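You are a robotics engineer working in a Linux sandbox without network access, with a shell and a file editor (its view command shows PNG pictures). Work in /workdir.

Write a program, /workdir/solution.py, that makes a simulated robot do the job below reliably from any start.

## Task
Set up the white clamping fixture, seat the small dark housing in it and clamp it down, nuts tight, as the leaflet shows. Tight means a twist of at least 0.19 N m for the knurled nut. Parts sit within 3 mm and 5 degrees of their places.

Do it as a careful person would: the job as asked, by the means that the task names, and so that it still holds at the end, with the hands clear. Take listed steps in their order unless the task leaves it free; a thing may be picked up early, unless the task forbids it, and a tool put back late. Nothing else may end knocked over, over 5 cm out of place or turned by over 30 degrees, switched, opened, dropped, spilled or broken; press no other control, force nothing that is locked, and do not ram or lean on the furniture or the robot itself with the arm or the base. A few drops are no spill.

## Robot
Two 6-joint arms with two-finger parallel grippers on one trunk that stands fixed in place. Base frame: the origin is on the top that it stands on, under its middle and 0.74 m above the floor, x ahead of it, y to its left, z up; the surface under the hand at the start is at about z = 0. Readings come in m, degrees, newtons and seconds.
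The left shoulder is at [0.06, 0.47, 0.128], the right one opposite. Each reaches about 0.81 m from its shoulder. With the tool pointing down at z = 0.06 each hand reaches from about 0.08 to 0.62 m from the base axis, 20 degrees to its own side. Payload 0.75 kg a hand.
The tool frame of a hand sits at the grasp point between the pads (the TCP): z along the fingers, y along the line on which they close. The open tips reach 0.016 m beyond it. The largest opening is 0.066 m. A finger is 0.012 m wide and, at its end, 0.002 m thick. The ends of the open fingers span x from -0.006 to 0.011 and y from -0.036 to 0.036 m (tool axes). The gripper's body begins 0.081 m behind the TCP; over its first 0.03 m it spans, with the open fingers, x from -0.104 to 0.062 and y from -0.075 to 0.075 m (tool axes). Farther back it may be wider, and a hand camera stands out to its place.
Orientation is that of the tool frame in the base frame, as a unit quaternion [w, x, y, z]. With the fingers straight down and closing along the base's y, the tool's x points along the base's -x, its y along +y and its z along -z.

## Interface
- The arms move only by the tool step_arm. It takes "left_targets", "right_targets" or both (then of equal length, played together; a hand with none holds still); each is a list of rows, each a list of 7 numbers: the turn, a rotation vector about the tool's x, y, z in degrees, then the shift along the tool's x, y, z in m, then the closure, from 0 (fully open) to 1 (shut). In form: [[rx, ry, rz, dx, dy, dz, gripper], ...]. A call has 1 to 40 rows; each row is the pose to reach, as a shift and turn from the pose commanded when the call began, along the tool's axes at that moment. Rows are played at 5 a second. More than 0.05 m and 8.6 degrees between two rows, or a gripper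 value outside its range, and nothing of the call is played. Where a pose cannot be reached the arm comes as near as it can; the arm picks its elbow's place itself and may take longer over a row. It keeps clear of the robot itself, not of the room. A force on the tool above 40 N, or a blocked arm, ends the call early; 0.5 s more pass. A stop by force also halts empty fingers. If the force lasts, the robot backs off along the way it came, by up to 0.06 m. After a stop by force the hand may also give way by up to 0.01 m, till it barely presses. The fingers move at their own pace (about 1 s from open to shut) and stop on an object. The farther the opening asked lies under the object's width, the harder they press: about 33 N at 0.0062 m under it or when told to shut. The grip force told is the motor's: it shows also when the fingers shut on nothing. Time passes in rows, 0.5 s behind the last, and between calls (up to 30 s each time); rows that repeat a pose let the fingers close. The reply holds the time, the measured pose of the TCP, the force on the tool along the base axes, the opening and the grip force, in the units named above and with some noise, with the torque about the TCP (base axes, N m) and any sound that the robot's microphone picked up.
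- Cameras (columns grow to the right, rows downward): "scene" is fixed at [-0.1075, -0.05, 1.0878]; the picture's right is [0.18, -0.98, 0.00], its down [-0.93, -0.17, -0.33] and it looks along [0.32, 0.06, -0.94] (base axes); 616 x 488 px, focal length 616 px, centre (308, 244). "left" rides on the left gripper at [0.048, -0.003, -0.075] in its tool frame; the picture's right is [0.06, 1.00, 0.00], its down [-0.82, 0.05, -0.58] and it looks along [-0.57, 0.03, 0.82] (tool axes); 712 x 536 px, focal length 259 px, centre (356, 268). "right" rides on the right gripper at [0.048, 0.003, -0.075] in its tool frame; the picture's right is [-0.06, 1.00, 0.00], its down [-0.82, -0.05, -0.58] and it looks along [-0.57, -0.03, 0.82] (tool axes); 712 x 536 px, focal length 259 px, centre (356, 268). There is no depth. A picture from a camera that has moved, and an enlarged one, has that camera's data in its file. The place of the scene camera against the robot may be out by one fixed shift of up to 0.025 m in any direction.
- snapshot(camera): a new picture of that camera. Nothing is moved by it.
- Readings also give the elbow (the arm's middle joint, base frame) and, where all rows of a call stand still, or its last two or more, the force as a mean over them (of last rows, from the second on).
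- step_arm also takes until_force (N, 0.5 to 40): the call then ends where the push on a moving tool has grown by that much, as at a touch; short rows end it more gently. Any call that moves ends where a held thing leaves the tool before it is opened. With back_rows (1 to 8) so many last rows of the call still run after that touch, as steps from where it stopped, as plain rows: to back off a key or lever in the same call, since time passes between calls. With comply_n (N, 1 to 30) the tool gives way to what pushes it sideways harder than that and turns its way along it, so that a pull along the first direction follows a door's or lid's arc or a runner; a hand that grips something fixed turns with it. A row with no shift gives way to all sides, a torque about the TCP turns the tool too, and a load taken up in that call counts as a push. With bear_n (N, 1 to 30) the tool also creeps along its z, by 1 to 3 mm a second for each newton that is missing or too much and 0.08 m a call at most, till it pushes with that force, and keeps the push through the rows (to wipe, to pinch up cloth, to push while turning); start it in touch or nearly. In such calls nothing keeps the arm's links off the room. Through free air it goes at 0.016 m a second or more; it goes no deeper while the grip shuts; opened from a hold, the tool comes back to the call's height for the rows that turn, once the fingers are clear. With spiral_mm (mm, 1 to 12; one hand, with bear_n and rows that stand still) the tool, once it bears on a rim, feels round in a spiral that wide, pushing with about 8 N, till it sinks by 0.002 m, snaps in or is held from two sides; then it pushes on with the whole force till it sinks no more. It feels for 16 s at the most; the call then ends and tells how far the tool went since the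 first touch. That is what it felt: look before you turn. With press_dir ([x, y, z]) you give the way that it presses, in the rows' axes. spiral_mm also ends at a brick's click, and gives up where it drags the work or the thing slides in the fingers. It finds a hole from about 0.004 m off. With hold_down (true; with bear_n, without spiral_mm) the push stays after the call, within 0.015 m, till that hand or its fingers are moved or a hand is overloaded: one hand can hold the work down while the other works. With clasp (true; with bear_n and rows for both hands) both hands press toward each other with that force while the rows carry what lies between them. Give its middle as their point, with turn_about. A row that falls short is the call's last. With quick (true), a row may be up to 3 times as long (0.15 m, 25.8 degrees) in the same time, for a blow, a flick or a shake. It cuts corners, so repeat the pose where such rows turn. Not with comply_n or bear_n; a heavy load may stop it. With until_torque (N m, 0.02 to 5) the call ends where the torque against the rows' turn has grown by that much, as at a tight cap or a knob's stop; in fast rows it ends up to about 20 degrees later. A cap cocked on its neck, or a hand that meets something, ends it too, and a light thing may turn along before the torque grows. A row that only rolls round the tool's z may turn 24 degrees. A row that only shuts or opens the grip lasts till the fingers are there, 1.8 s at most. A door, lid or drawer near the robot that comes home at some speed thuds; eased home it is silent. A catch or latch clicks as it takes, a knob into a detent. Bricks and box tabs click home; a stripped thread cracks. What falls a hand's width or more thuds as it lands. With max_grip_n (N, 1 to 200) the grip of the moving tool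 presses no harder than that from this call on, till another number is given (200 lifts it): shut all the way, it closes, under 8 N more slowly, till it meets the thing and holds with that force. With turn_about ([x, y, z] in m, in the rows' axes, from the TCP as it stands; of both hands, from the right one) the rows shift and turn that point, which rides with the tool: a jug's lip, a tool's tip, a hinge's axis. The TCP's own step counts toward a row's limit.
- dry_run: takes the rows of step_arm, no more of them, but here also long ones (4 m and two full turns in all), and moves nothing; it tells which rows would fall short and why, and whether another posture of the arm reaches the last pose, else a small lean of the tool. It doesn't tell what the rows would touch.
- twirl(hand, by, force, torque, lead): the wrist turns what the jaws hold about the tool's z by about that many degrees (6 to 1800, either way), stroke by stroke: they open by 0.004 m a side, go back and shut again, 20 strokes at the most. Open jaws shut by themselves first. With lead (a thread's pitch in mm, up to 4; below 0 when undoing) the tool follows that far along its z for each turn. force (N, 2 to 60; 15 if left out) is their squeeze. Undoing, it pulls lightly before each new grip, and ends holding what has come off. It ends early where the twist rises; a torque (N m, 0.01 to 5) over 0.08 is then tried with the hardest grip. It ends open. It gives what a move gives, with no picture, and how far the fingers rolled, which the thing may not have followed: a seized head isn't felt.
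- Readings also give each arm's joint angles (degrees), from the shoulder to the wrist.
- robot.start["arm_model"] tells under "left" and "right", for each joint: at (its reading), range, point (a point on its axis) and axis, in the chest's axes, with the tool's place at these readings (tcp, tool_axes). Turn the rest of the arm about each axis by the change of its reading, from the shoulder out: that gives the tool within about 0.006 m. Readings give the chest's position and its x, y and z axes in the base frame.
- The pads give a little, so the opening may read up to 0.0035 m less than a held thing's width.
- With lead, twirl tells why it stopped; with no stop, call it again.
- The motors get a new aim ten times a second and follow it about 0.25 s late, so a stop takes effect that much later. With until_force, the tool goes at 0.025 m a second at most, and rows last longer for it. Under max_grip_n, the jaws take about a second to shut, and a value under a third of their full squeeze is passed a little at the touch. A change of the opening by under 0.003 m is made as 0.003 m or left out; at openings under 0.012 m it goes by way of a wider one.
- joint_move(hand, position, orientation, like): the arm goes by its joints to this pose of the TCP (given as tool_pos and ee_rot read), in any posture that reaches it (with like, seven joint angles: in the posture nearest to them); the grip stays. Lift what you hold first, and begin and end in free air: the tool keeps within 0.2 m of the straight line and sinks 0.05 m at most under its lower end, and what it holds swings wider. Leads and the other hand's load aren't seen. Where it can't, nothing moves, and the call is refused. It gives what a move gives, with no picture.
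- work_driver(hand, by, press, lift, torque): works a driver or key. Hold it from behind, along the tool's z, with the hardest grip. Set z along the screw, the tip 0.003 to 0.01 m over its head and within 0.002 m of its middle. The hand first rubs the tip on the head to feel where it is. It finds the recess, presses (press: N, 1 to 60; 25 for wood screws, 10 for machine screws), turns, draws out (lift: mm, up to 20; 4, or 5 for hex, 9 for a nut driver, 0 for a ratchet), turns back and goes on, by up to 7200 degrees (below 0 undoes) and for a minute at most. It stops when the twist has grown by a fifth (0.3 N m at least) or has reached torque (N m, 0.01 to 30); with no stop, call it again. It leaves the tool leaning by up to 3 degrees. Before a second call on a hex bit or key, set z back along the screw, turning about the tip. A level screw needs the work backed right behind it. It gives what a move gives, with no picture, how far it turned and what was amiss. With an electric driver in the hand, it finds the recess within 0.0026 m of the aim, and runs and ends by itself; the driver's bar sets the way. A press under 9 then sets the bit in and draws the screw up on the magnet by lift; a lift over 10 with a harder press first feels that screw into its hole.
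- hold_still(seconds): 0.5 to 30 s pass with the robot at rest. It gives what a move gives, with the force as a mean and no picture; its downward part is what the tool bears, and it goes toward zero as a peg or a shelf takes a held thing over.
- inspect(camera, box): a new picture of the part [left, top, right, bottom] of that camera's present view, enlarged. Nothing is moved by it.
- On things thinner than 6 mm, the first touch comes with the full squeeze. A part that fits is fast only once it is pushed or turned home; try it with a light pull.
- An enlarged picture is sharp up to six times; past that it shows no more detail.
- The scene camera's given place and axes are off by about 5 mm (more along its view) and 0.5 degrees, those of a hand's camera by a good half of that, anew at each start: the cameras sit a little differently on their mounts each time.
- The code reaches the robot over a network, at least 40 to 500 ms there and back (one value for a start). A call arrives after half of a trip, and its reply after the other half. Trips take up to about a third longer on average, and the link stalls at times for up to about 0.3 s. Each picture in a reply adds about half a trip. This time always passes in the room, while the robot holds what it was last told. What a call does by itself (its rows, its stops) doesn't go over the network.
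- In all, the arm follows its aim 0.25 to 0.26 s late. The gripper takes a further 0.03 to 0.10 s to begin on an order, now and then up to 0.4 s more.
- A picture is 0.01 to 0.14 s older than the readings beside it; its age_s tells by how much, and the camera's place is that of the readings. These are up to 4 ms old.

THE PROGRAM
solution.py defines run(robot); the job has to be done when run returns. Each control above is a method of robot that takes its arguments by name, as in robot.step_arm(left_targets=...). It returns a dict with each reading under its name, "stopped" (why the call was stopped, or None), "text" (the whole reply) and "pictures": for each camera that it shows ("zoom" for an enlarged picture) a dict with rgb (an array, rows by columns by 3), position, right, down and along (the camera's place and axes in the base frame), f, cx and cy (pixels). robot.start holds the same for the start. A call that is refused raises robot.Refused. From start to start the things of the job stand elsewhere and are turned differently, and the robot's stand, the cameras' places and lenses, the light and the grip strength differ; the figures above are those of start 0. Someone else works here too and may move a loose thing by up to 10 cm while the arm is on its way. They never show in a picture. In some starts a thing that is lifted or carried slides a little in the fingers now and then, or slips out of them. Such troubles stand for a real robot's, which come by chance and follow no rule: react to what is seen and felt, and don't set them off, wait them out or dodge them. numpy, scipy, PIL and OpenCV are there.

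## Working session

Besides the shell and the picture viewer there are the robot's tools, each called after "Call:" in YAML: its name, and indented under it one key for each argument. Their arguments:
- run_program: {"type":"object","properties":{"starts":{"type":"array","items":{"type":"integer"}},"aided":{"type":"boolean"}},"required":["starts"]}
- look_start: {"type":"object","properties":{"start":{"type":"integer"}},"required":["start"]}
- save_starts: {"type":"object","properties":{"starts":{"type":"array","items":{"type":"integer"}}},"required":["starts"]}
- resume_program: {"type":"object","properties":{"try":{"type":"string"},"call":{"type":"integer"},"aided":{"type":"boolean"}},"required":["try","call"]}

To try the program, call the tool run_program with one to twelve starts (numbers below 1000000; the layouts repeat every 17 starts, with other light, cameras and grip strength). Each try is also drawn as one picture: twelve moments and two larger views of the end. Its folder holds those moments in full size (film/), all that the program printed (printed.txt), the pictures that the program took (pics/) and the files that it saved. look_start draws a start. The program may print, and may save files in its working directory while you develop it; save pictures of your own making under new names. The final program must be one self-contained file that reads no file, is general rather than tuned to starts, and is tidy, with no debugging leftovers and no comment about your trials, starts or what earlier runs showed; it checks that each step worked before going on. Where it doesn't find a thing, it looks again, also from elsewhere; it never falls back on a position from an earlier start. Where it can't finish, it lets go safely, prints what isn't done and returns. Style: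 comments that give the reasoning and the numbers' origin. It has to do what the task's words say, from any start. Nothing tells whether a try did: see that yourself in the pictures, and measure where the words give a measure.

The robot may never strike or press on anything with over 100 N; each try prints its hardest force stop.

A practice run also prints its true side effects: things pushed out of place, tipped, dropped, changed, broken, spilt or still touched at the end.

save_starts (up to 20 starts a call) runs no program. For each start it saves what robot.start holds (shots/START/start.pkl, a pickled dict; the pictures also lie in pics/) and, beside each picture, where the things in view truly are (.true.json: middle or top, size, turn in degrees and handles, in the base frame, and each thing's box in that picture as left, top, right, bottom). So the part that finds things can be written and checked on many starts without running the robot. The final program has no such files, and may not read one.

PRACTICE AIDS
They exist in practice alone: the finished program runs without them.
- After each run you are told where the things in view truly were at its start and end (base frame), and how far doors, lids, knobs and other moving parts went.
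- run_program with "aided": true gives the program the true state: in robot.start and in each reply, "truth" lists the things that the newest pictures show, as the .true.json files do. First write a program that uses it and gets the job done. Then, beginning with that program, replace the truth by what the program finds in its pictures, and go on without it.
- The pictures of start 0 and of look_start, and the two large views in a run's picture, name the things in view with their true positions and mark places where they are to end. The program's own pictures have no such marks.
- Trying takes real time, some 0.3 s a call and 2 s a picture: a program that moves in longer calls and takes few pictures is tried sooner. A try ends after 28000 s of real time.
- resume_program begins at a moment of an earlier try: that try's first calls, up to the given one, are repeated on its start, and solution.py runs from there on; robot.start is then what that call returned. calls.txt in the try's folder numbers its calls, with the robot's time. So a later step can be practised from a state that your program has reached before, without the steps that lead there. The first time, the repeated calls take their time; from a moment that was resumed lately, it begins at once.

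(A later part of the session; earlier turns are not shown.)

Call:
run_program:
  starts: [87,88,89,90,91,92,93,94,95,96,97,98]
  aided: false

```text
start 87: the program ran to its end; ended at 1582 s after 850 calls; force stops 0; side effects: none; picture: runs/040_start87/film.png
truly, at the start (base frame, m): locating cup middle [0.206, -0.048, 0.015], turned -134.0 degrees; nose pad middle [0.45, 0.095, 0.024], turned -90.0 degrees; small axle housing middle [0.359, -0.322, 0.068], turned 0.0 degrees; brass packing piece middle [0.374, 0.005, 0.007], turned -80.0 degrees; vee saddle middle [0.1, 0.056, 0.012], turned -26.0 degrees; clamp bar middle [0.171, -0.312, 0.006], turned -151.0 degrees; brass packing piece middle [0.372, 0.083, 0.01], turned -91.0 degrees; vee saddle middle [0.346, 0.195, 0.012], turned 172.0 degrees; clamp bar middle [0.246, -0.437, 0.006], turned -25.0 degrees; thick washer middle [0.486, 0.168, 0.003], turned 76.0 degrees; thick washer middle [0.086, -0.017, 0.003], turned -130.0 degrees; thick washer middle [0.231, -0.288, 0.003], turned -65.0 degrees; thick washer middle [0.154, 0.13, 0.003], turned 19.0 degrees; knurled nut middle [0.229, 0.201, 0.01], turned -18.0 degrees; knurled nut middle [0.257, -0.119, 0.01], turned 177.0 degrees; knurled nut middle [0.272, 0.124, 0.01], turned -98.0 degrees
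truly, at the end (base frame, m): locating cup middle [0.362, -0.17, 0.026], turned -58.0 degrees; nose pad middle [0.362, -0.169, 0.025], turned -122.0 degrees; small axle housing middle [0.37, -0.163, 0.087], turned -90.0 degrees; brass packing piece middle [0.37, -0.239, 0.092], turned -90.0 degrees; vee saddle middle [0.37, -0.239, 0.107], turned -90.0 degrees; clamp bar middle [0.37, -0.084, 0.149], turned -91.0 degrees; brass packing piece middle [0.37, -0.083, 0.092], turned -90.0 degrees; vee saddle middle [0.37, -0.084, 0.107], turned 90.0 degrees; clamp bar middle [0.37, -0.239, 0.15], turned 89.0 degrees; thick washer middle [0.341, -0.083, 0.158], turned 35.0 degrees; thick washer middle [0.341, -0.239, 0.158], turned 91.0 degrees; thick washer middle [0.399, -0.24, 0.159], turned 17.0 degrees; knurled nut middle [0.341, -0.239, 0.17], turned -158.0 degrees; knurled nut middle [0.341, -0.083, 0.17], turned 114.0 degrees; knurled nut middle [0.399, -0.239, 0.171], turned 9.0 degrees; knurled nut middle [0.399, -0.083, 0.17], turned -149.0 degrees

start 88: the program ran to its end; ended at 1812 s after 885 calls; force stops 0; side effects: none; picture: runs/040_start88/film.png
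truly, at the start (base frame, m): locating cup middle [0.174, 0.196, 0.015], turned 34.0 degrees; nose pad middle [0.45, 0.195, 0.024], turned -90.0 degrees; small axle housing middle [0.374, -0.298, 0.06], turned -34.0 degrees; brass packing piece middle [0.342, 0.136, 0.011], turned -75.0 degrees; vee saddle middle [0.23, -0.028, 0.012], turned -122.0 degrees; clamp bar middle [0.173, 0.095, 0.006], turned 141.0 degrees; brass packing piece middle [0.325, 0.226, 0.003], turned -68.0 degrees; vee saddle middle [0.112, 0.291, 0.012], turned 19.0 degrees; clamp bar middle [0.245, -0.11, 0.006], turned -98.0 degrees; thick washer middle [0.376, 0.282, 0.003], turned 111.0 degrees; thick washer middle [0.499, 0.297, 0.003], turned -152.0 degrees; thick washer middle [0.387, 0.077, 0.003], turned 4.0 degrees; thick washer middle [0.429, 0.307, 0.003], turned -132.0 degrees; knurled nut middle [0.229, -0.204, 0.01], turned 18.0 degrees; knurled nut middle [0.179, -0.18, 0.01], turned 179.0 degrees; knurled nut middle [0.212, -0.316, 0.01], turned 67.0 degrees
truly, at the end (base frame, m): locating cup middle [0.362, -0.07, 0.026], turned -116.0 degrees; small axle housing middle [0.37, -0.063, 0.087], turned -90.0 degrees; brass packing piece middle [0.37, 0.016, 0.092], turned 90.0 degrees; vee saddle middle [0.369, 0.017, 0.107], turned 90.0 degrees; clamp bar middle [0.37, 0.016, 0.15], turned -91.0 degrees; brass packing piece middle [0.37, -0.14, 0.092], turned -90.0 degrees; vee saddle middle [0.37, -0.139, 0.107], turned -90.0 degrees; clamp bar middle [0.37, -0.139, 0.15], turned -91.0 degrees; thick washer middle [0.399, 0.017, 0.158], turned -55.0 degrees; thick washer middle [0.399, -0.14, 0.158], turned 111.0 degrees; thick washer middle [0.341, -0.139, 0.158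], turned 19.0 degrees; thick washer middle [0.341, 0.017, 0.158], turned 107.0 degrees; knurled nut middle [0.341, 0.017, 0.17], turned -32.0 degrees; knurled nut middle [0.399, -0.139, 0.17], turned -162.0 degrees; knurled nut middle [0.399, 0.017, 0.17], turned 14.0 degrees; knurled nut middle [0.341, -0.139, 0.17], turned -8.0 degrees

start 89: the program ran to its end; ended at 2197 s after 974 calls; force stops 0; side effects: none; picture: runs/040_start89/film.png
truly, at the start (base frame, m): locating cup middle [0.243, -0.055, 0.015], turned 127.0 degrees; nose pad middle [0.45, 0.145, 0.024], turned -90.0 degrees; small axle housing middle [0.359, -0.272, 0.068], turned 0.0 degrees; brass packing piece middle [0.352, 0.095, 0.011], turned -89.0 degrees; vee saddle middle [0.476, -0.153, 0.012], turned 160.0 degrees; clamp bar middle [0.203, -0.198, 0.006], turned 162.0 degrees; brass packing piece middle [0.302, 0.142, 0.008], turned -99.0 degrees; vee saddle middle [0.402, 0.23, 0.012], turned 31.0 degrees; clamp bar middle [0.261, -0.158, 0.006], turned 18.0 degrees; thick washer middle [0.273, 0.031, 0.003], turned 60.0 degrees; thick washer middle [0.402, 0.049, 0.003], turned 29.0 degrees; thick washer middle [0.173, 0.193, 0.003], turned -146.0 degrees; thick washer middle [0.167, 0.011, 0.003], turned -165.0 degrees; knurled nut middle [0.48, -0.004, 0.01], turned -71.0 degrees; knurled nut middle [0.09, 0.079, 0.01], turned 124.0 degrees; knurled nut middle [0.296, 0.197, 0.01], turned -37.0 degrees
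truly, at the end (base frame, m): locating cup middle [0.362, -0.12, 0.026], turned -144.0 degrees; nose pad middle [0.362, -0.119, 0.025], turned 66.0 degrees; small axle housing middle [0.37, -0.114, 0.087], turned -90.0 degrees; brass packing piece middle [0.37, -0.034, 0.092], turned -90.0 degrees; vee saddle middle [0.37, -0.034, 0.107], turned 90.0 degrees; clamp bar middle [0.37, -0.033, 0.15], turned 89.0 degrees; brass packing piece middle [0.37, -0.189, 0.092], turned -90.0 degrees; vee saddle middle [0.37, -0.189, 0.107], turned -90.0 degrees; clamp bar middle [0.37, -0.189, 0.15], turned 90.0 degrees; thick washer middle [0.399, -0.034, 0.159], turned 93.0 degrees; thick washer middle [0.341, -0.189, 0.158], turned 8.0 degrees; thick washer middle [0.399, -0.19, 0.158], turned 166.0 degrees; thick washer middle [0.341, -0.033, 0.158], turned 157.0 degrees; knurled nut middle [0.341, -0.033, 0.17], turned -130.0 degrees; knurled nut middle [0.399, -0.189, 0.17], turned 30.0 degrees; knurled nut middle [0.399, -0.033, 0.171], turned 69.0 degrees
Trying again: the nut has come off its stud.

start 90: the program ran to its end; ended at 1802 s after 953 calls; force stops 0; side effects: none; picture: runs/040_start90/film.png
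truly, at the start (base frame, m): locating cup middle [0.224, 0.228, 0.015], turned -108.0 degrees; nose pad middle [0.45, 0.145, 0.024], turned -90.0 degrees; small axle housing middle [0.359, -0.272, 0.068], turned 0.0 degrees; brass packing piece middle [0.352, 0.077, 0.011], turned -80.0 degrees; vee saddle middle [0.43, 0.245, 0.012], turned -89.0 degrees; clamp bar middle [0.121, -0.285, 0.006], turned -106.0 degrees; brass packing piece middle [0.345, 0.159, 0.007], turned -85.0 degrees; vee saddle middle [0.153, 0.127, 0.012], turned -139.0 degrees; clamp bar middle [0.248, -0.107, 0.006], turned -169.0 degrees; thick washer middle [0.24, 0.053, 0.003], turned 94.0 degrees; thick washer middle [0.313, 0.293, 0.003], turned 9.0 degrees; thick washer middle [0.234, -0.021, 0.003], turned 64.0 degrees; thick washer middle [0.187, 0.34, 0.003], turned 0.0 degrees; knurled nut middle [0.117, -0.175, 0.01], turned 75.0 degrees; knurled nut middle [0.476, -0.181, 0.01], turned 152.0 degrees; knurled nut middle [0.496, -0.089, 0.01], turned 42.0 degrees
truly, at the end (base frame, m): locating cup middle [0.362, -0.119, 0.026], turned -63.0 degrees; small axle housing middle [0.37, -0.113, 0.087], turned -90.0 degrees; vee saddle middle [0.369, -0.033, 0.107], turned 90.0 degrees; clamp bar middle [0.37, -0.034, 0.15], turned 90.0 degrees; brass packing piece middle [0.37, -0.189, 0.092], turned -90.0 degrees; vee saddle middle [0.37, -0.189, 0.107], turned -90.0 degrees; clamp bar middle [0.37, -0.189, 0.15], turned -90.0 degrees; thick washer middle [0.341, -0.189, 0.158], turned -27.0 degrees; thick washer middle [0.399, -0.034, 0.158], turned -154.0 degrees; knurled nut middle [0.399, -0.033, 0.171], turned -168.0 degrees; knurled nut middle [0.399, -0.189, 0.171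], turned 1.0 degrees; knurled nut middle [0.341, -0.033, 0.171], turned 152.0 degrees; knurled nut middle [0.342, 0.086, 0.015], turned -147.0 degrees; pinion gear middle [0.345, -0.471, 0.024], turned 180.0 degrees; side gear middle [0.26, -0.56, 0.012], turned -90.0 degrees; dowel middle [0.36, -0.585, 0.016], turned -90.0 degrees
Trying again: the locating cup slipped out of the hand (stopped in row 3 (left hand): the held thing left the tool; the commanded pose is now the measured one).
Trying again: the packing piece has turned in the fingers.
Trying again: the packing piece is not where it was seen.
Trying again: the nut has come off its stud.
Trying again: the nut has come off its stud.
Trying again: the nut has come off its stud.
Trying again: the nut has come off its stud.
Trying again: the nut has come off its stud.
Trying again: the nut has come off its stud.
Trying again: the nut has come off its stud.
Trying again: the knurled nut is not where it was seen.
Trying again: the knurled nut is not where it was seen.
Trying again: the knurled nut is not where it was seen.
Trying again: the knurled nut is not where it was seen.
Trying again: the knurled nut is not where it was seen.
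Trying again: the knurled nut is not where it was seen.
Trying again: no way to bring a knurled nut to its place.
Giving up: no way to bring a knurled nut to its place. Not done: put on a knurled nut; tighten the nuts; take the hands away.

start 91: the program ran to its end; ended at 1596 s after 818 calls; force stops 0; side effects: none; picture: runs/040_start91/film.png
truly, at the start (base frame, m): locating cup middle [0.264, 0.277, 0.015], turned 113.0 degrees; nose pad middle [0.4, 0.145, 0.024], turned -90.0 degrees; small axle housing middle [0.309, -0.272, 0.068], turned 0.0 degrees; brass packing piece middle [0.286, 0.052, 0.003], turned -89.0 degrees; vee saddle middle [0.167, 0.117, 0.012], turned 11.0 degrees; clamp bar middle [0.084, -0.327, 0.006], turned 124.0 degrees; brass packing piece middle [0.303, 0.099, 0.011], turned -97.0 degrees; vee saddle middle [0.366, 0.249, 0.012], turned 97.0 degrees; clamp bar middle [0.112, -0.157, 0.006], turned -77.0 degrees; thick washer middle [0.091, 0.226, 0.003], turned -164.0 degrees; thick washer middle [0.212, -0.04, 0.003], turned -83.0 degrees; thick washer middle [0.202, 0.046, 0.003], turned -125.0 degrees; thick washer middle [0.029, 0.118, 0.003], turned 77.0 degrees; knurled nut middle [0.174, -0.278, 0.01], turned 45.0 degrees; knurled nut middle [0.237, 0.168, 0.01], turned -100.0 degrees; knurled nut middle [0.146, -0.034, 0.01], turned 163.0 degrees
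truly, at the end (base frame, m): locating cup middle [0.312, -0.12, 0.026], turned -68.0 degrees; small axle housing middle [0.32, -0.113, 0.087], turned -89.0 degrees; brass packing piece middle [0.32, -0.189, 0.092], turned -90.0 degrees; vee saddle middle [0.32, -0.189, 0.107], turned -90.0 degrees; clamp bar middle [0.32, -0.189, 0.15], turned 89.0 degrees; brass packing piece middle [0.319, -0.033, 0.092], turned -90.0 degrees; vee saddle middle [0.319, -0.033, 0.107], turned -90.0 degrees; clamp bar middle [0.32, -0.033, 0.149], turned -90.0 degrees; thick washer middle [0.349, -0.19, 0.159], turned -98.0 degrees; thick washer middle [0.291, -0.033, 0.158], turned -146.0 degrees; thick washer middle [0.349, -0.033, 0.158], turned -169.0 degrees; thick washer middle [0.291, -0.189, 0.158], turned 127.0 degrees; knurled nut middle [0.349, -0.033, 0.17], turned -6.0 degrees; knurled nut middle [0.291, -0.033, 0.17], turned 168.0 degrees; knurled nut middle [0.291, -0.189, 0.17], turned 80.0 degrees; knurled nut middle [0.349, -0.189, 0.171], turned -62.0 degrees
Trying again: the packing piece has turned in the fingers.
Trying again: the thick washer is not where it was seen.

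start 92: the program ran to its end; ended at 1981 s after 950 calls; force stops 0; side effects: none; picture: runs/040_start92/film.png
truly, at the start (base frame, m): locating cup middle [0.482, 0.022, 0.015], turned -147.0 degrees; nose pad middle [0.45, 0.195, 0.024], turned -90.0 degrees; small axle housing middle [0.359, -0.222, 0.068], turned 0.0 degrees; brass packing piece middle [0.372, 0.144, 0.01], turned -85.0 degrees; vee saddle middle [0.195, 0.128, 0.012], turned -164.0 degrees; clamp bar middle [0.197, -0.354, 0.006], turned 88.0 degrees; brass packing piece middle [0.277, 0.207, 0.003], turned -69.0 degrees; vee saddle middle [0.229, 0.329, 0.012], turned -142.0 degrees; clamp bar middle [0.179, -0.249, 0.006], turned -81.0 degrees; thick washer middle [0.416, 0.271, 0.003], turned -176.0 degrees; thick washer middle [0.285, 0.095, 0.003], turned -128.0 degrees; thick washer middle [0.239, -0.055, 0.003], turned -90.0 degrees; thick washer middle [0.135, 0.215, 0.003], turned -30.0 degrees; knurled nut middle [0.48, -0.072, 0.01], turned -136.0 degrees; knurled nut middle [0.498, -0.218, 0.01], turned 105.0 degrees; knurled nut middle [0.177, -0.16, 0.01], turned 43.0 degrees
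truly, at the end (base frame, m): locating cup middle [0.362, -0.07, 0.026], turned -164.0 degrees; small axle housing middle [0.37, -0.064, 0.087], turned -90.0 degrees; brass packing piece middle [0.37, 0.017, 0.092], turned -90.0 degrees; vee saddle middle [0.37, 0.017, 0.107], turned 90.0 degrees; clamp bar middle [0.37, -0.139, 0.15], turned 89.0 degrees; vee saddle middle [0.37, -0.139, 0.107], turned 90.0 degrees; clamp bar middle [0.37, 0.017, 0.15], turned 89.0 degrees; thick washer middle [0.341, -0.139, 0.158], turned 59.0 degrees; thick washer middle [0.341, 0.017, 0.158], turned -129.0 degrees; thick washer middle [0.399, -0.14, 0.158], turned -132.0 degrees; thick washer middle [0.399, 0.016, 0.158], turned -47.0 degrees; knurled nut middle [0.341, -0.139, 0.17], turned 169.0 degrees; knurled nut middle [0.341, 0.017, 0.17], turned 58.0 degrees; knurled nut middle [0.399, -0.139, 0.17], turned 39.0 degrees; knurled nut middle [0.399, 0.017, 0.17], turned 168.0 degrees; side gear middle [0.26, -0.51, 0.012], turned -90.0 degrees
Trying again: the packing piece has turned in the fingers.
Trying again: the thick washer has turned in the fingers.
Trying again: the fingers shut to 18 mm on a nut.
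Trying again: the fingers shut to 20 mm on a nut.
Trying again: the fingers shut to 20 mm on a nut.

start 93: the program ran to its end; ended at 1606 s after 811 calls; force stops 0; side effects: none; picture: runs/040_start93/film.png
truly, at the start (base frame, m): locating cup middle [0.478, -0.053, 0.015], turned -18.0 degrees; nose pad middle [0.45, 0.095, 0.024], turned -90.0 degrees; small axle housing middle [0.359, -0.322, 0.068], turned 0.0 degrees; brass packing piece middle [0.227, 0.014, 0.003], turned -83.0 degrees; vee saddle middle [0.389, 0.166, 0.012], turned 81.0 degrees; clamp bar middle [0.22, -0.309, 0.006], turned -168.0 degrees; brass packing piece middle [0.35, 0.002, 0.007], turned -95.0 degrees; vee saddle middle [0.289, 0.35, 0.012], turned 179.0 degrees; clamp bar middle [0.136, -0.168, 0.006], turned 141.0 degrees; thick washer middle [0.259, -0.143, 0.003], turned -168.0 degrees; thick washer middle [0.275, 0.083, 0.003], turned -81.0 degrees; thick washer middle [0.503, -0.146, 0.003], turned -97.0 degrees; thick washer middle [0.29, 0.235, 0.003], turned 41.0 degrees; knurled nut middle [0.267, 0.17, 0.01], turned 127.0 degrees; knurled nut middle [0.481, -0.233, 0.01], turned -43.0 degrees; knurled nut middle [0.208, -0.122, 0.01], turned 149.0 degrees
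truly, at the end (base frame, m): locating cup middle [0.362, -0.169, 0.026], turned -49.0 degrees; nose pad middle [0.363, -0.169, 0.025], turned 21.0 degrees; small axle housing middle [0.37, -0.163, 0.087], turned -90.0 degrees; brass packing piece middle [0.37, -0.083, 0.092], turned -90.0 degrees; vee saddle middle [0.37, -0.084, 0.107], turned -90.0 degrees; clamp bar middle [0.37, -0.083, 0.15], turned -91.0 degrees; brass packing piece middle [0.37, -0.239, 0.092], turned -90.0 degrees; vee saddle middle [0.371, -0.239, 0.107], turned 90.0 degrees; clamp bar middle [0.37, -0.239, 0.15], turned 89.0 degrees; thick washer middle [0.341, -0.083, 0.158], turned 79.0 degrees; thick washer middle [0.399, -0.24, 0.158], turned -13.0 degrees; thick washer middle [0.341, -0.239, 0.158], turned 57.0 degrees; knurled nut middle [0.341, -0.239, 0.17], turned 19.0 degrees; knurled nut middle [0.399, -0.239, 0.17], turned -4.0 degrees; knurled nut middle [0.399, -0.083, 0.17], turned 75.0 degrees; knurled nut middle [0.341, -0.083, 0.17], turned -100.0 degrees
Trying again: the packing piece has turned in the fingers.

start 94: the program ran to its end; ended at 1580 s after 823 calls; force stops 0; side effects: none; picture: runs/040_start94/film.png
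truly, at the start (base frame, m): locating cup middle [0.17, 0.121, 0.015], turned -166.0 degrees; nose pad middle [0.45, 0.095, 0.024], turned -90.0 degrees; small axle housing middle [0.359, -0.322, 0.068], turned 0.0 degrees; brass packing piece middle [0.316, 0.035, 0.01], turned -84.0 degrees; vee saddle middle [0.458, -0.2, 0.012], turned -12.0 degrees; clamp bar middle [0.233, -0.218, 0.006], turned -22.0 degrees; brass packing piece middle [0.296, 0.082, 0.008], turned -88.0 degrees; vee saddle middle [0.304, -0.017, 0.012], turned -71.0 degrees; clamp bar middle [0.194, -0.113, 0.006], turned -103.0 degrees; thick washer middle [0.265, -0.083, 0.003], turned 110.0 degrees; thick washer middle [0.054, 0.168, 0.003], turned 121.0 degrees; thick washer middle [0.252, 0.174, 0.003], turned -110.0 degrees; thick washer middle [0.314, 0.134, 0.003], turned 58.0 degrees; knurled nut middle [0.116, -0.103, 0.01], turned -35.0 degrees; knurled nut middle [0.099, -0.344, 0.01], turned 139.0 degrees; knurled nut middle [0.283, -0.411, 0.01], turned -121.0 degrees
truly, at the end (base frame, m): locating cup middle [0.362, -0.17, 0.026], turned -3.0 degrees; nose pad middle [0.362, -0.169, 0.025], turned 0.0 degrees; small axle housing middle [0.37, -0.164, 0.087], turned -90.0 degrees; brass packing piece middle [0.369, -0.239, 0.092], turned -90.0 degrees; vee saddle middle [0.37, -0.239, 0.107], turned -90.0 degrees; clamp bar middle [0.37, -0.239, 0.15], turned -91.0 degrees; brass packing piece middle [0.37, -0.083, 0.092], turned -90.0 degrees; vee saddle middle [0.37, -0.083, 0.107], turned -90.0 degrees; clamp bar middle [0.37, -0.083, 0.149], turned -90.0 degrees; thick washer middle [0.399, -0.084, 0.158], turned 95.0 degrees; thick washer middle [0.34, -0.239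, 0.158], turned 137.0 degrees; thick washer middle [0.398, -0.24, 0.159], turned -176.0 degrees; knurled nut middle [0.341, -0.239, 0.17], turned -157.0 degrees; knurled nut middle [0.399, -0.239, 0.171], turned -166.0 degrees; knurled nut middle [0.341, -0.083, 0.17], turned -165.0 degrees; knurled nut middle [0.399, -0.083, 0.17], turned 172.0 degrees
Trying again: the thick washer has turned in the fingers.

start 95: the program ran to its end; ended at 1564 s after 787 calls; force stops 0; side effects: none; picture: runs/040_start95/film.png
truly, at the start (base frame, m): locating cup middle [0.063, -0.165, 0.015], turned -72.0 degrees; nose pad middle [0.45, -0.005, 0.024], turned -90.0 degrees; small axle housing middle [0.359, -0.422, 0.068], turned 0.0 degrees; brass packing piece middle [0.248, -0.055, 0.003], turned -72.0 degrees; vee saddle middle [0.209, -0.159, 0.012], turned -2.0 degrees; clamp bar middle [0.226, -0.527, 0.006], turned -135.0 degrees; brass packing piece middle [0.298, 0.012, 0.003], turned -82.0 degrees; vee saddle middle [0.468, -0.16, 0.012], turned 12.0 degrees; clamp bar middle [0.474, -0.309, 0.006], turned 49.0 degrees; thick washer middle [0.379, 0.067, 0.003], turned 87.0 degrees; thick washer middle [0.218, 0.046, 0.003], turned -20.0 degrees; thick washer middle [0.334, 0.098, 0.003], turned 127.0 degrees; thick washer middle [0.164, -0.282, 0.003], turned 20.0 degrees; knurled nut middle [0.139, 0.055, 0.01], turned 52.0 degrees; knurled nut middle [0.162, -0.107, 0.01], turned 11.0 degrees; knurled nut middle [0.243, -0.242, 0.01], turned -51.0 degrees
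truly, at the end (base frame, m): locating cup middle [0.362, -0.27, 0.026], turned 47.0 degrees; nose pad middle [0.362, -0.27, 0.025], turned -111.0 degrees; small axle housing middle [0.37, -0.263, 0.087], turned -90.0 degrees; brass packing piece middle [0.37, -0.339, 0.092], turned -90.0 degrees; vee saddle middle [0.369, -0.184, 0.107], turned -90.0 degrees; clamp bar middle [0.37, -0.184, 0.15], turned -91.0 degrees; brass packing piece middle [0.369, -0.184, 0.092], turned -90.0 degrees; vee saddle middle [0.37, -0.339, 0.107], turned 90.0 degrees; clamp bar middle [0.37, -0.339, 0.15], turned 89.0 degrees; thick washer middle [0.399, -0.34, 0.159], turned 37.0 degrees; thick washer middle [0.34, -0.183, 0.158], turned -71.0 degrees; thick washer middle [0.341, -0.34, 0.158], turned 94.0 degrees; knurled nut middle [0.341, -0.339, 0.17], turned -80.0 degrees; knurled nut middle [0.399, -0.339, 0.171], turned 63.0 degrees; knurled nut middle [0.341, -0.183, 0.17], turned -165.0 degrees; knurled nut middle [0.399, -0.183, 0.17], turned -20.0 degrees
Trying again: the fingers shut to 35 mm on the nose pad.
Trying again: the knurled nut is not where it was seen.

start 96: the program ran to its end; ended at 1785 s after 850 calls; force stops 0; side effects: none; picture: runs/040_start96/film.png
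truly, at the start (base frame, m): locating cup middle [0.33, 0.33, 0.015], turned 72.0 degrees; nose pad middle [0.45, 0.195, 0.024], turned -90.0 degrees; small axle housing middle [0.409, -0.304, 0.06], turned 8.0 degrees; brass packing piece middle [0.278, 0.119, 0.003], turned -99.0 degrees; vee saddle middle [0.14, 0.037, 0.012], turned 68.0 degrees; clamp bar middle [0.271, -0.344, 0.006], turned -157.0 degrees; brass packing piece middle [0.312, 0.2, 0.007], turned -61.0 degrees; vee saddle middle [0.021, 0.116, 0.012], turned 120.0 degrees; clamp bar middle [0.177, -0.14, 0.006], turned -95.0 degrees; thick washer middle [0.069, 0.048, 0.003], turned 52.0 degrees; thick washer middle [0.067, 0.266, 0.003], turned -17.0 degrees; thick washer middle [0.144, 0.087, 0.003], turned -72.0 degrees; thick washer middle [0.196, -0.085, 0.003], turned 146.0 degrees; knurled nut middle [0.236, -0.229, 0.01], turned 149.0 degrees; knurled nut middle [0.163, -0.295, 0.01], turned 171.0 degrees; knurled nut middle [0.248, 0.053, 0.01], turned 178.0 degrees
truly, at the end (base frame, m): locating cup middle [0.362, -0.07, 0.026], turned -125.0 degrees; small axle housing middle [0.37, -0.063, 0.087], turned -90.0 degrees; brass packing piece middle [0.37, 0.016, 0.092], turned 90.0 degrees; vee saddle middle [0.37, 0.016, 0.107], turned -90.0 degrees; clamp bar middle [0.37, 0.017, 0.15], turned -91.0 degrees; vee saddle middle [0.37, -0.139, 0.107], turned 90.0 degrees; clamp bar middle [0.37, -0.139, 0.15], turned -91.0 degrees; thick washer middle [0.341, -0.138, 0.158], turned 97.0 degrees; thick washer middle [0.399, -0.14, 0.158], turned 49.0 degrees; thick washer middle [0.399, 0.016, 0.158], turned -1.0 degrees; thick washer middle [0.34, 0.017, 0.158], turned 10.0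 degrees; knurled nut middle [0.399, -0.139, 0.17], turned 176.0 degrees; knurled nut middle [0.341, 0.017, 0.17], turned 150.0 degrees; knurled nut middle [0.399, 0.017, 0.17], turned 152.0 degrees; knurled nut middle [0.341, -0.139, 0.17], turned -57.0 degrees; side gear middle [0.26, -0.51, 0.012], turned -90.0 degrees
Trying again: the locating cup has turned in the fingers.

start 97: the program ran to its end; ended at 1737 s after 861 calls; force stops 0; side effects: none; picture: runs/040_start97/film.png
truly, at the start (base frame, m): locating cup middle [0.455, 0.301, 0.015], turned -94.0 degrees; nose pad middle [0.45, 0.195, 0.024], turned -90.0 degrees; small axle housing middle [0.359, -0.222, 0.068], turned 0.0 degrees; brass packing piece middle [0.297, 0.111, 0.003], turned -109.0 degrees; vee saddle middle [0.172, 0.032, 0.012], turned 23.0 degrees; clamp bar middle [0.157, -0.161, 0.006], turned 30.0 degrees; brass packing piece middle [0.277, 0.18, 0.003], turned -63.0 degrees; vee saddle middle [0.292, 0.291, 0.012], turned 119.0 degrees; clamp bar middle [0.116, -0.258, 0.006], turned 135.0 degrees; thick washer middle [0.212, 0.205, 0.003], turned 91.0 degrees; thick washer middle [0.113, 0.009, 0.003], turned 128.0 degrees; thick washer middle [0.15, 0.31, 0.003], turned 157.0 degrees; thick washer middle [0.414, 0.37, 0.003], turned 51.0 degrees; knurled nut middle [0.04, 0.203, 0.01], turned -78.0 degrees; knurled nut middle [0.238, -0.153, 0.01], turned -140.0 degrees; knurled nut middle [0.267, -0.033, 0.01], turned 12.0 degrees
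truly, at the end (base frame, m): locating cup middle [0.362, -0.069, 0.026], turned -113.0 degrees; small axle housing middle [0.37, -0.063, 0.087], turned -90.0 degrees; vee saddle middle [0.37, -0.139, 0.107], turned 90.0 degrees; clamp bar middle [0.37, -0.139, 0.15], turned 90.0 degrees; brass packing piece middle [0.37, 0.017, 0.092], turned 90.0 degrees; vee saddle middle [0.37, 0.017, 0.107], turned -90.0 degrees; clamp bar middle [0.37, 0.017, 0.15], turned -91.0 degrees; thick washer middle [0.341, 0.017, 0.158], turned -130.0 degrees; thick washer middle [0.341, -0.139, 0.158], turned 81.0 degrees; thick washer middle [0.399, -0.14, 0.158], turned 141.0 degrees; thick washer middle [0.399, 0.016, 0.159], turned 70.0 degrees; knurled nut middle [0.341, -0.139, 0.17], turned 175.0 degrees; knurled nut middle [0.341, 0.017, 0.17], turned 151.0 degrees; knurled nut middle [0.399, -0.139, 0.17], turned -79.0 degrees; knurled nut middle [0.399, 0.017, 0.171], turned 21.0 degrees; side gear middle [0.26, -0.51, 0.012], turned -90.0 degrees
Trying again: the thick washer slipped out of the hand (stopped in row 4 (left hand): the held thing left the tool; the commanded pose is now the measured one).
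Trying again: the thick washer has turned in the fingers.
Trying again: the knurled nut slipped out of the hand (stopped in row 8 (left hand): the held thing left the tool; the commanded pose is now the measured one).

start 98: the program ran to its end; ended at 1540 s after 818 calls; force stops 0; side effects: none; picture: runs/040_start98/film.png
truly, at the start (base frame, m): locating cup middle [0.153, 0.169, 0.015], turned -116.0 degrees; nose pad middle [0.45, 0.295, 0.024], turned -90.0 degrees; small axle housing middle [0.367, -0.203, 0.06], turned 11.0 degrees; brass packing piece middle [0.353, 0.22, 0.011], turned -76.0 degrees; vee saddle middle [0.207, 0.432, 0.012], turned -80.0 degrees; clamp bar middle [0.193, -0.164, 0.006], turned 122.0 degrees; brass packing piece middle [0.294, 0.32, 0.003], turned -108.0 degrees; vee saddle middle [0.332, 0.405, 0.012], turned 58.0 degrees; clamp bar middle [0.221, 0.027, 0.006], turned -147.0 degrees; thick washer middle [0.238, 0.161, 0.003], turned -63.0 degrees; thick washer middle [0.067, 0.215, 0.003], turned -99.0 degrees; thick washer middle [0.07, 0.318, 0.003], turned -143.0 degrees; thick washer middle [0.235, 0.113, 0.003], turned 142.0 degrees; knurled nut middle [0.395, 0.322, 0.01], turned -87.0 degrees; knurled nut middle [0.142, 0.077, 0.01], turned -81.0 degrees; knurled nut middle [0.479, 0.098, 0.01], turned -132.0 degrees
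truly, at the end (base frame, m): locating cup middle [0.362, 0.031, 0.026], turned -57.0 degrees; small axle housing middle [0.37, 0.037, 0.087], turned -90.0 degrees; vee saddle middle [0.37, -0.039, 0.107], turned -90.0 degrees; clamp bar middle [0.37, -0.039, 0.15], turned 90.0 degrees; vee saddle middle [0.37, 0.117, 0.107], turned 90.0 degrees; clamp bar middle [0.37, 0.116, 0.15], turned -90.0 degrees; thick washer middle [0.341, -0.039, 0.158], turned -23.0 degrees; knurled nut middle [0.377, 0.193, 0.012], turned -148.0 degrees; knurled nut middle [0.399, 0.117, 0.171], turned -172.0 degrees; knurled nut middle [0.399, -0.039, 0.171], turned 14.0 degrees; knurled nut middle [0.341, 0.117, 0.171], turned 2.0 degrees; centre block middle [0.255, -0.58, 0.021], turned -90.0 degrees; bronze bush middle [0.255, -0.49, 0.006], turned -90.0 degrees; dowel middle [0.36, -0.475, 0.016], turned -90.0 degrees; dowel middle [0.36, -0.435, 0.016], turned -90.0 degrees; side gear middle [0.26, -0.41, 0.012], turned -90.0 degrees
Trying again: the packing piece has turned in the fingers.
Trying again: the knurled nut slipped out of the hand (stopped in row 6 (left hand): the held thing left the tool; the commanded pose is now the measured one).
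Trying again: the knurled nut slipped out of the hand (stopped in row 6 (left hand): the held thing left the tool; the commanded pose is now the measured one).
Trying again: the knurled nut is not where it was seen.
Trying again: no way to bring a knurled nut to its place.
Trying again: no way to bring a knurled nut to its place.
Trying again: no way to bring a knurled nut to its place.
Trying again: the knurled nut is not where it was seen.
Trying again: the knurled nut is not where it was seen.
Giving up: the knurled nut is not where it was seen. Not done: put on a knurled nut; tighten the nuts; take the hands away.
```

```bash
cd /workdir; cat runs/040_start90/printed.txt | head -60; echo ------; cat runs/040_start98/printed.txt | head -60; echo -----; cat runs/040_start89/printed.txt | head -30; ls runs/040_start90 runs/040_start90/pics | head -150
```

```text
Trying again: the locating cup slipped out of the hand (stopped in row 3 (left hand): the held thing left the tool; the commanded pose is now the measured one).
Trying again: the packing piece has turned in the fingers.
Trying again: the packing piece is not where it was seen.
Trying again: the nut has come off its stud.
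Trying again: the nut has come off its stud.
Trying again: the nut has come off its stud.
Trying again: the nut has come off its stud.
Trying again: the nut has come off its stud.
Trying again: the nut has come off its stud.
Trying again: the nut has come off its stud.
Trying again: the knurled nut is not where it was seen.
Trying again: the knurled nut is not where it was seen.
Trying again: the knurled nut is not where it was seen.
Trying again: the knurled nut is not where it was seen.
Trying again: the knurled nut is not where it was seen.
Trying again: the knurled nut is not where it was seen.
Trying again: no way to bring a knurled nut to its place.
Giving up: no way to bring a knurled nut to its place. Not done: put on a knurled nut; tighten the nuts; take the hands away.
------
Trying again: the packing piece has turned in the fingers.
Trying again: the knurled nut slipped out of the hand (stopped in row 6 (left hand): the held thing left the tool; the commanded pose is now the measured one).
Trying again: the knurled nut slipped out of the hand (stopped in row 6 (left hand): the held thing left the tool; the commanded pose is now the measured one).
Trying again: the knurled nut is not where it was seen.
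Trying again: no way to bring a knurled nut to its place.
Trying again: no way to bring a knurled nut to its place.
Trying again: no way to bring a knurled nut to its place.
Trying again: the knurled nut is not where it was seen.
Trying again: the knurled nut is not where it was seen.
Giving up: the knurled nut is not where it was seen. Not done: put on a knurled nut; tighten the nuts; take the hands away.
-----
Trying again: the nut has come off its stud.
runs/040_start90:
calls.txt
film
film.png
pics
printed.txt
solution.py

runs/040_start90/pics:
000_left.json
000_left.png
000_right.json
000_right.png
000_scene.json
000_scene.png
003_zoom.json
003_zoom.png
007_zoom.json
007_zoom.png
008_scene.json
008_scene.png
011_left.json
011_left.png
013_left.json
013_left.png
016_left.json
016_left.png
018_left.json
018_left.png
021_left.json
021_left.png
024_left.json
024_left.png
028_right.json
028_right.png
031_right.json
031_right.png
033_right.json
033_right.png
036_right.json
036_right.png
038_right.json
038_right.png
041_right.json
041_right.png
043_zoom.json
043_zoom.png
044_zoom.json
044_zoom.png
046_zoom.json
046_zoom.png
047_zoom.json
047_zoom.png
048_zoom.json
048_zoom.png
050_zoom.json
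050_zoom.png
051_zoom.json
051_zoom.png
053_zoom.json
053_zoom.png
056_zoom.json
056_zoom.png
069_zoom.json
069_zoom.png
070_zoom.json
070_zoom.png
071_zoom.json
071_zoom.png
073_zoom.json
073_zoom.png
074_zoom.json
074_zoom.png
075_zoom.json
075_zoom.png
076_zoom.json
076_zoom.png
077_zoom.json
077_zoom.png
080_zoom.json
080_zoom.png
087_zoom.json
087_zoom.png
089_zoom.json
089_zoom.png
098_zoom.json
098_zoom.png
1000_right.json
1000_right.png
1004_zoom.json
1004_zoom.png
1005_zoom.json
1005_zoom.png
1006_zoom.json
1006_zoom.png
1007_zoom.json
1007_zoom.png
1008_zoom.json
1008_zoom.png
1009_zoom.json
1009_zoom.png
1010_zoom.json
1010_zoom.png
1011_zoom.json
1011_zoom.png
1013_left.json
1013_left.png
106_zoom.json
106_zoom.png
109_zoom.json
109_zoom.png
110_right.json
110_right.png
116_zoom.json
116_zoom.png
122_right.json
122_right.png
123_zoom.json
123_zoom.png
127_zoom.json
127_zoom.png
134_zoom.json
134_zoom.png
136_zoom.json
136_zoom.png
144_zoom.json
144_zoom.png
153_zoom.json
153_zoom.png
156_zoom.json
156_zoom.png
157_right.json
157_right.png
170_right.json
170_right.png
171_zoom.json
171_zoom.png
173_zoom.json
173_zoom.png
181_zoom.json
181_zoom.png
183_zoom.json
183_zoom.png
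184_right.json
184_right.png
188_zoom.json
188_zoom.png
195_zoom.json
195_zoom.png
203_zoom.json
```

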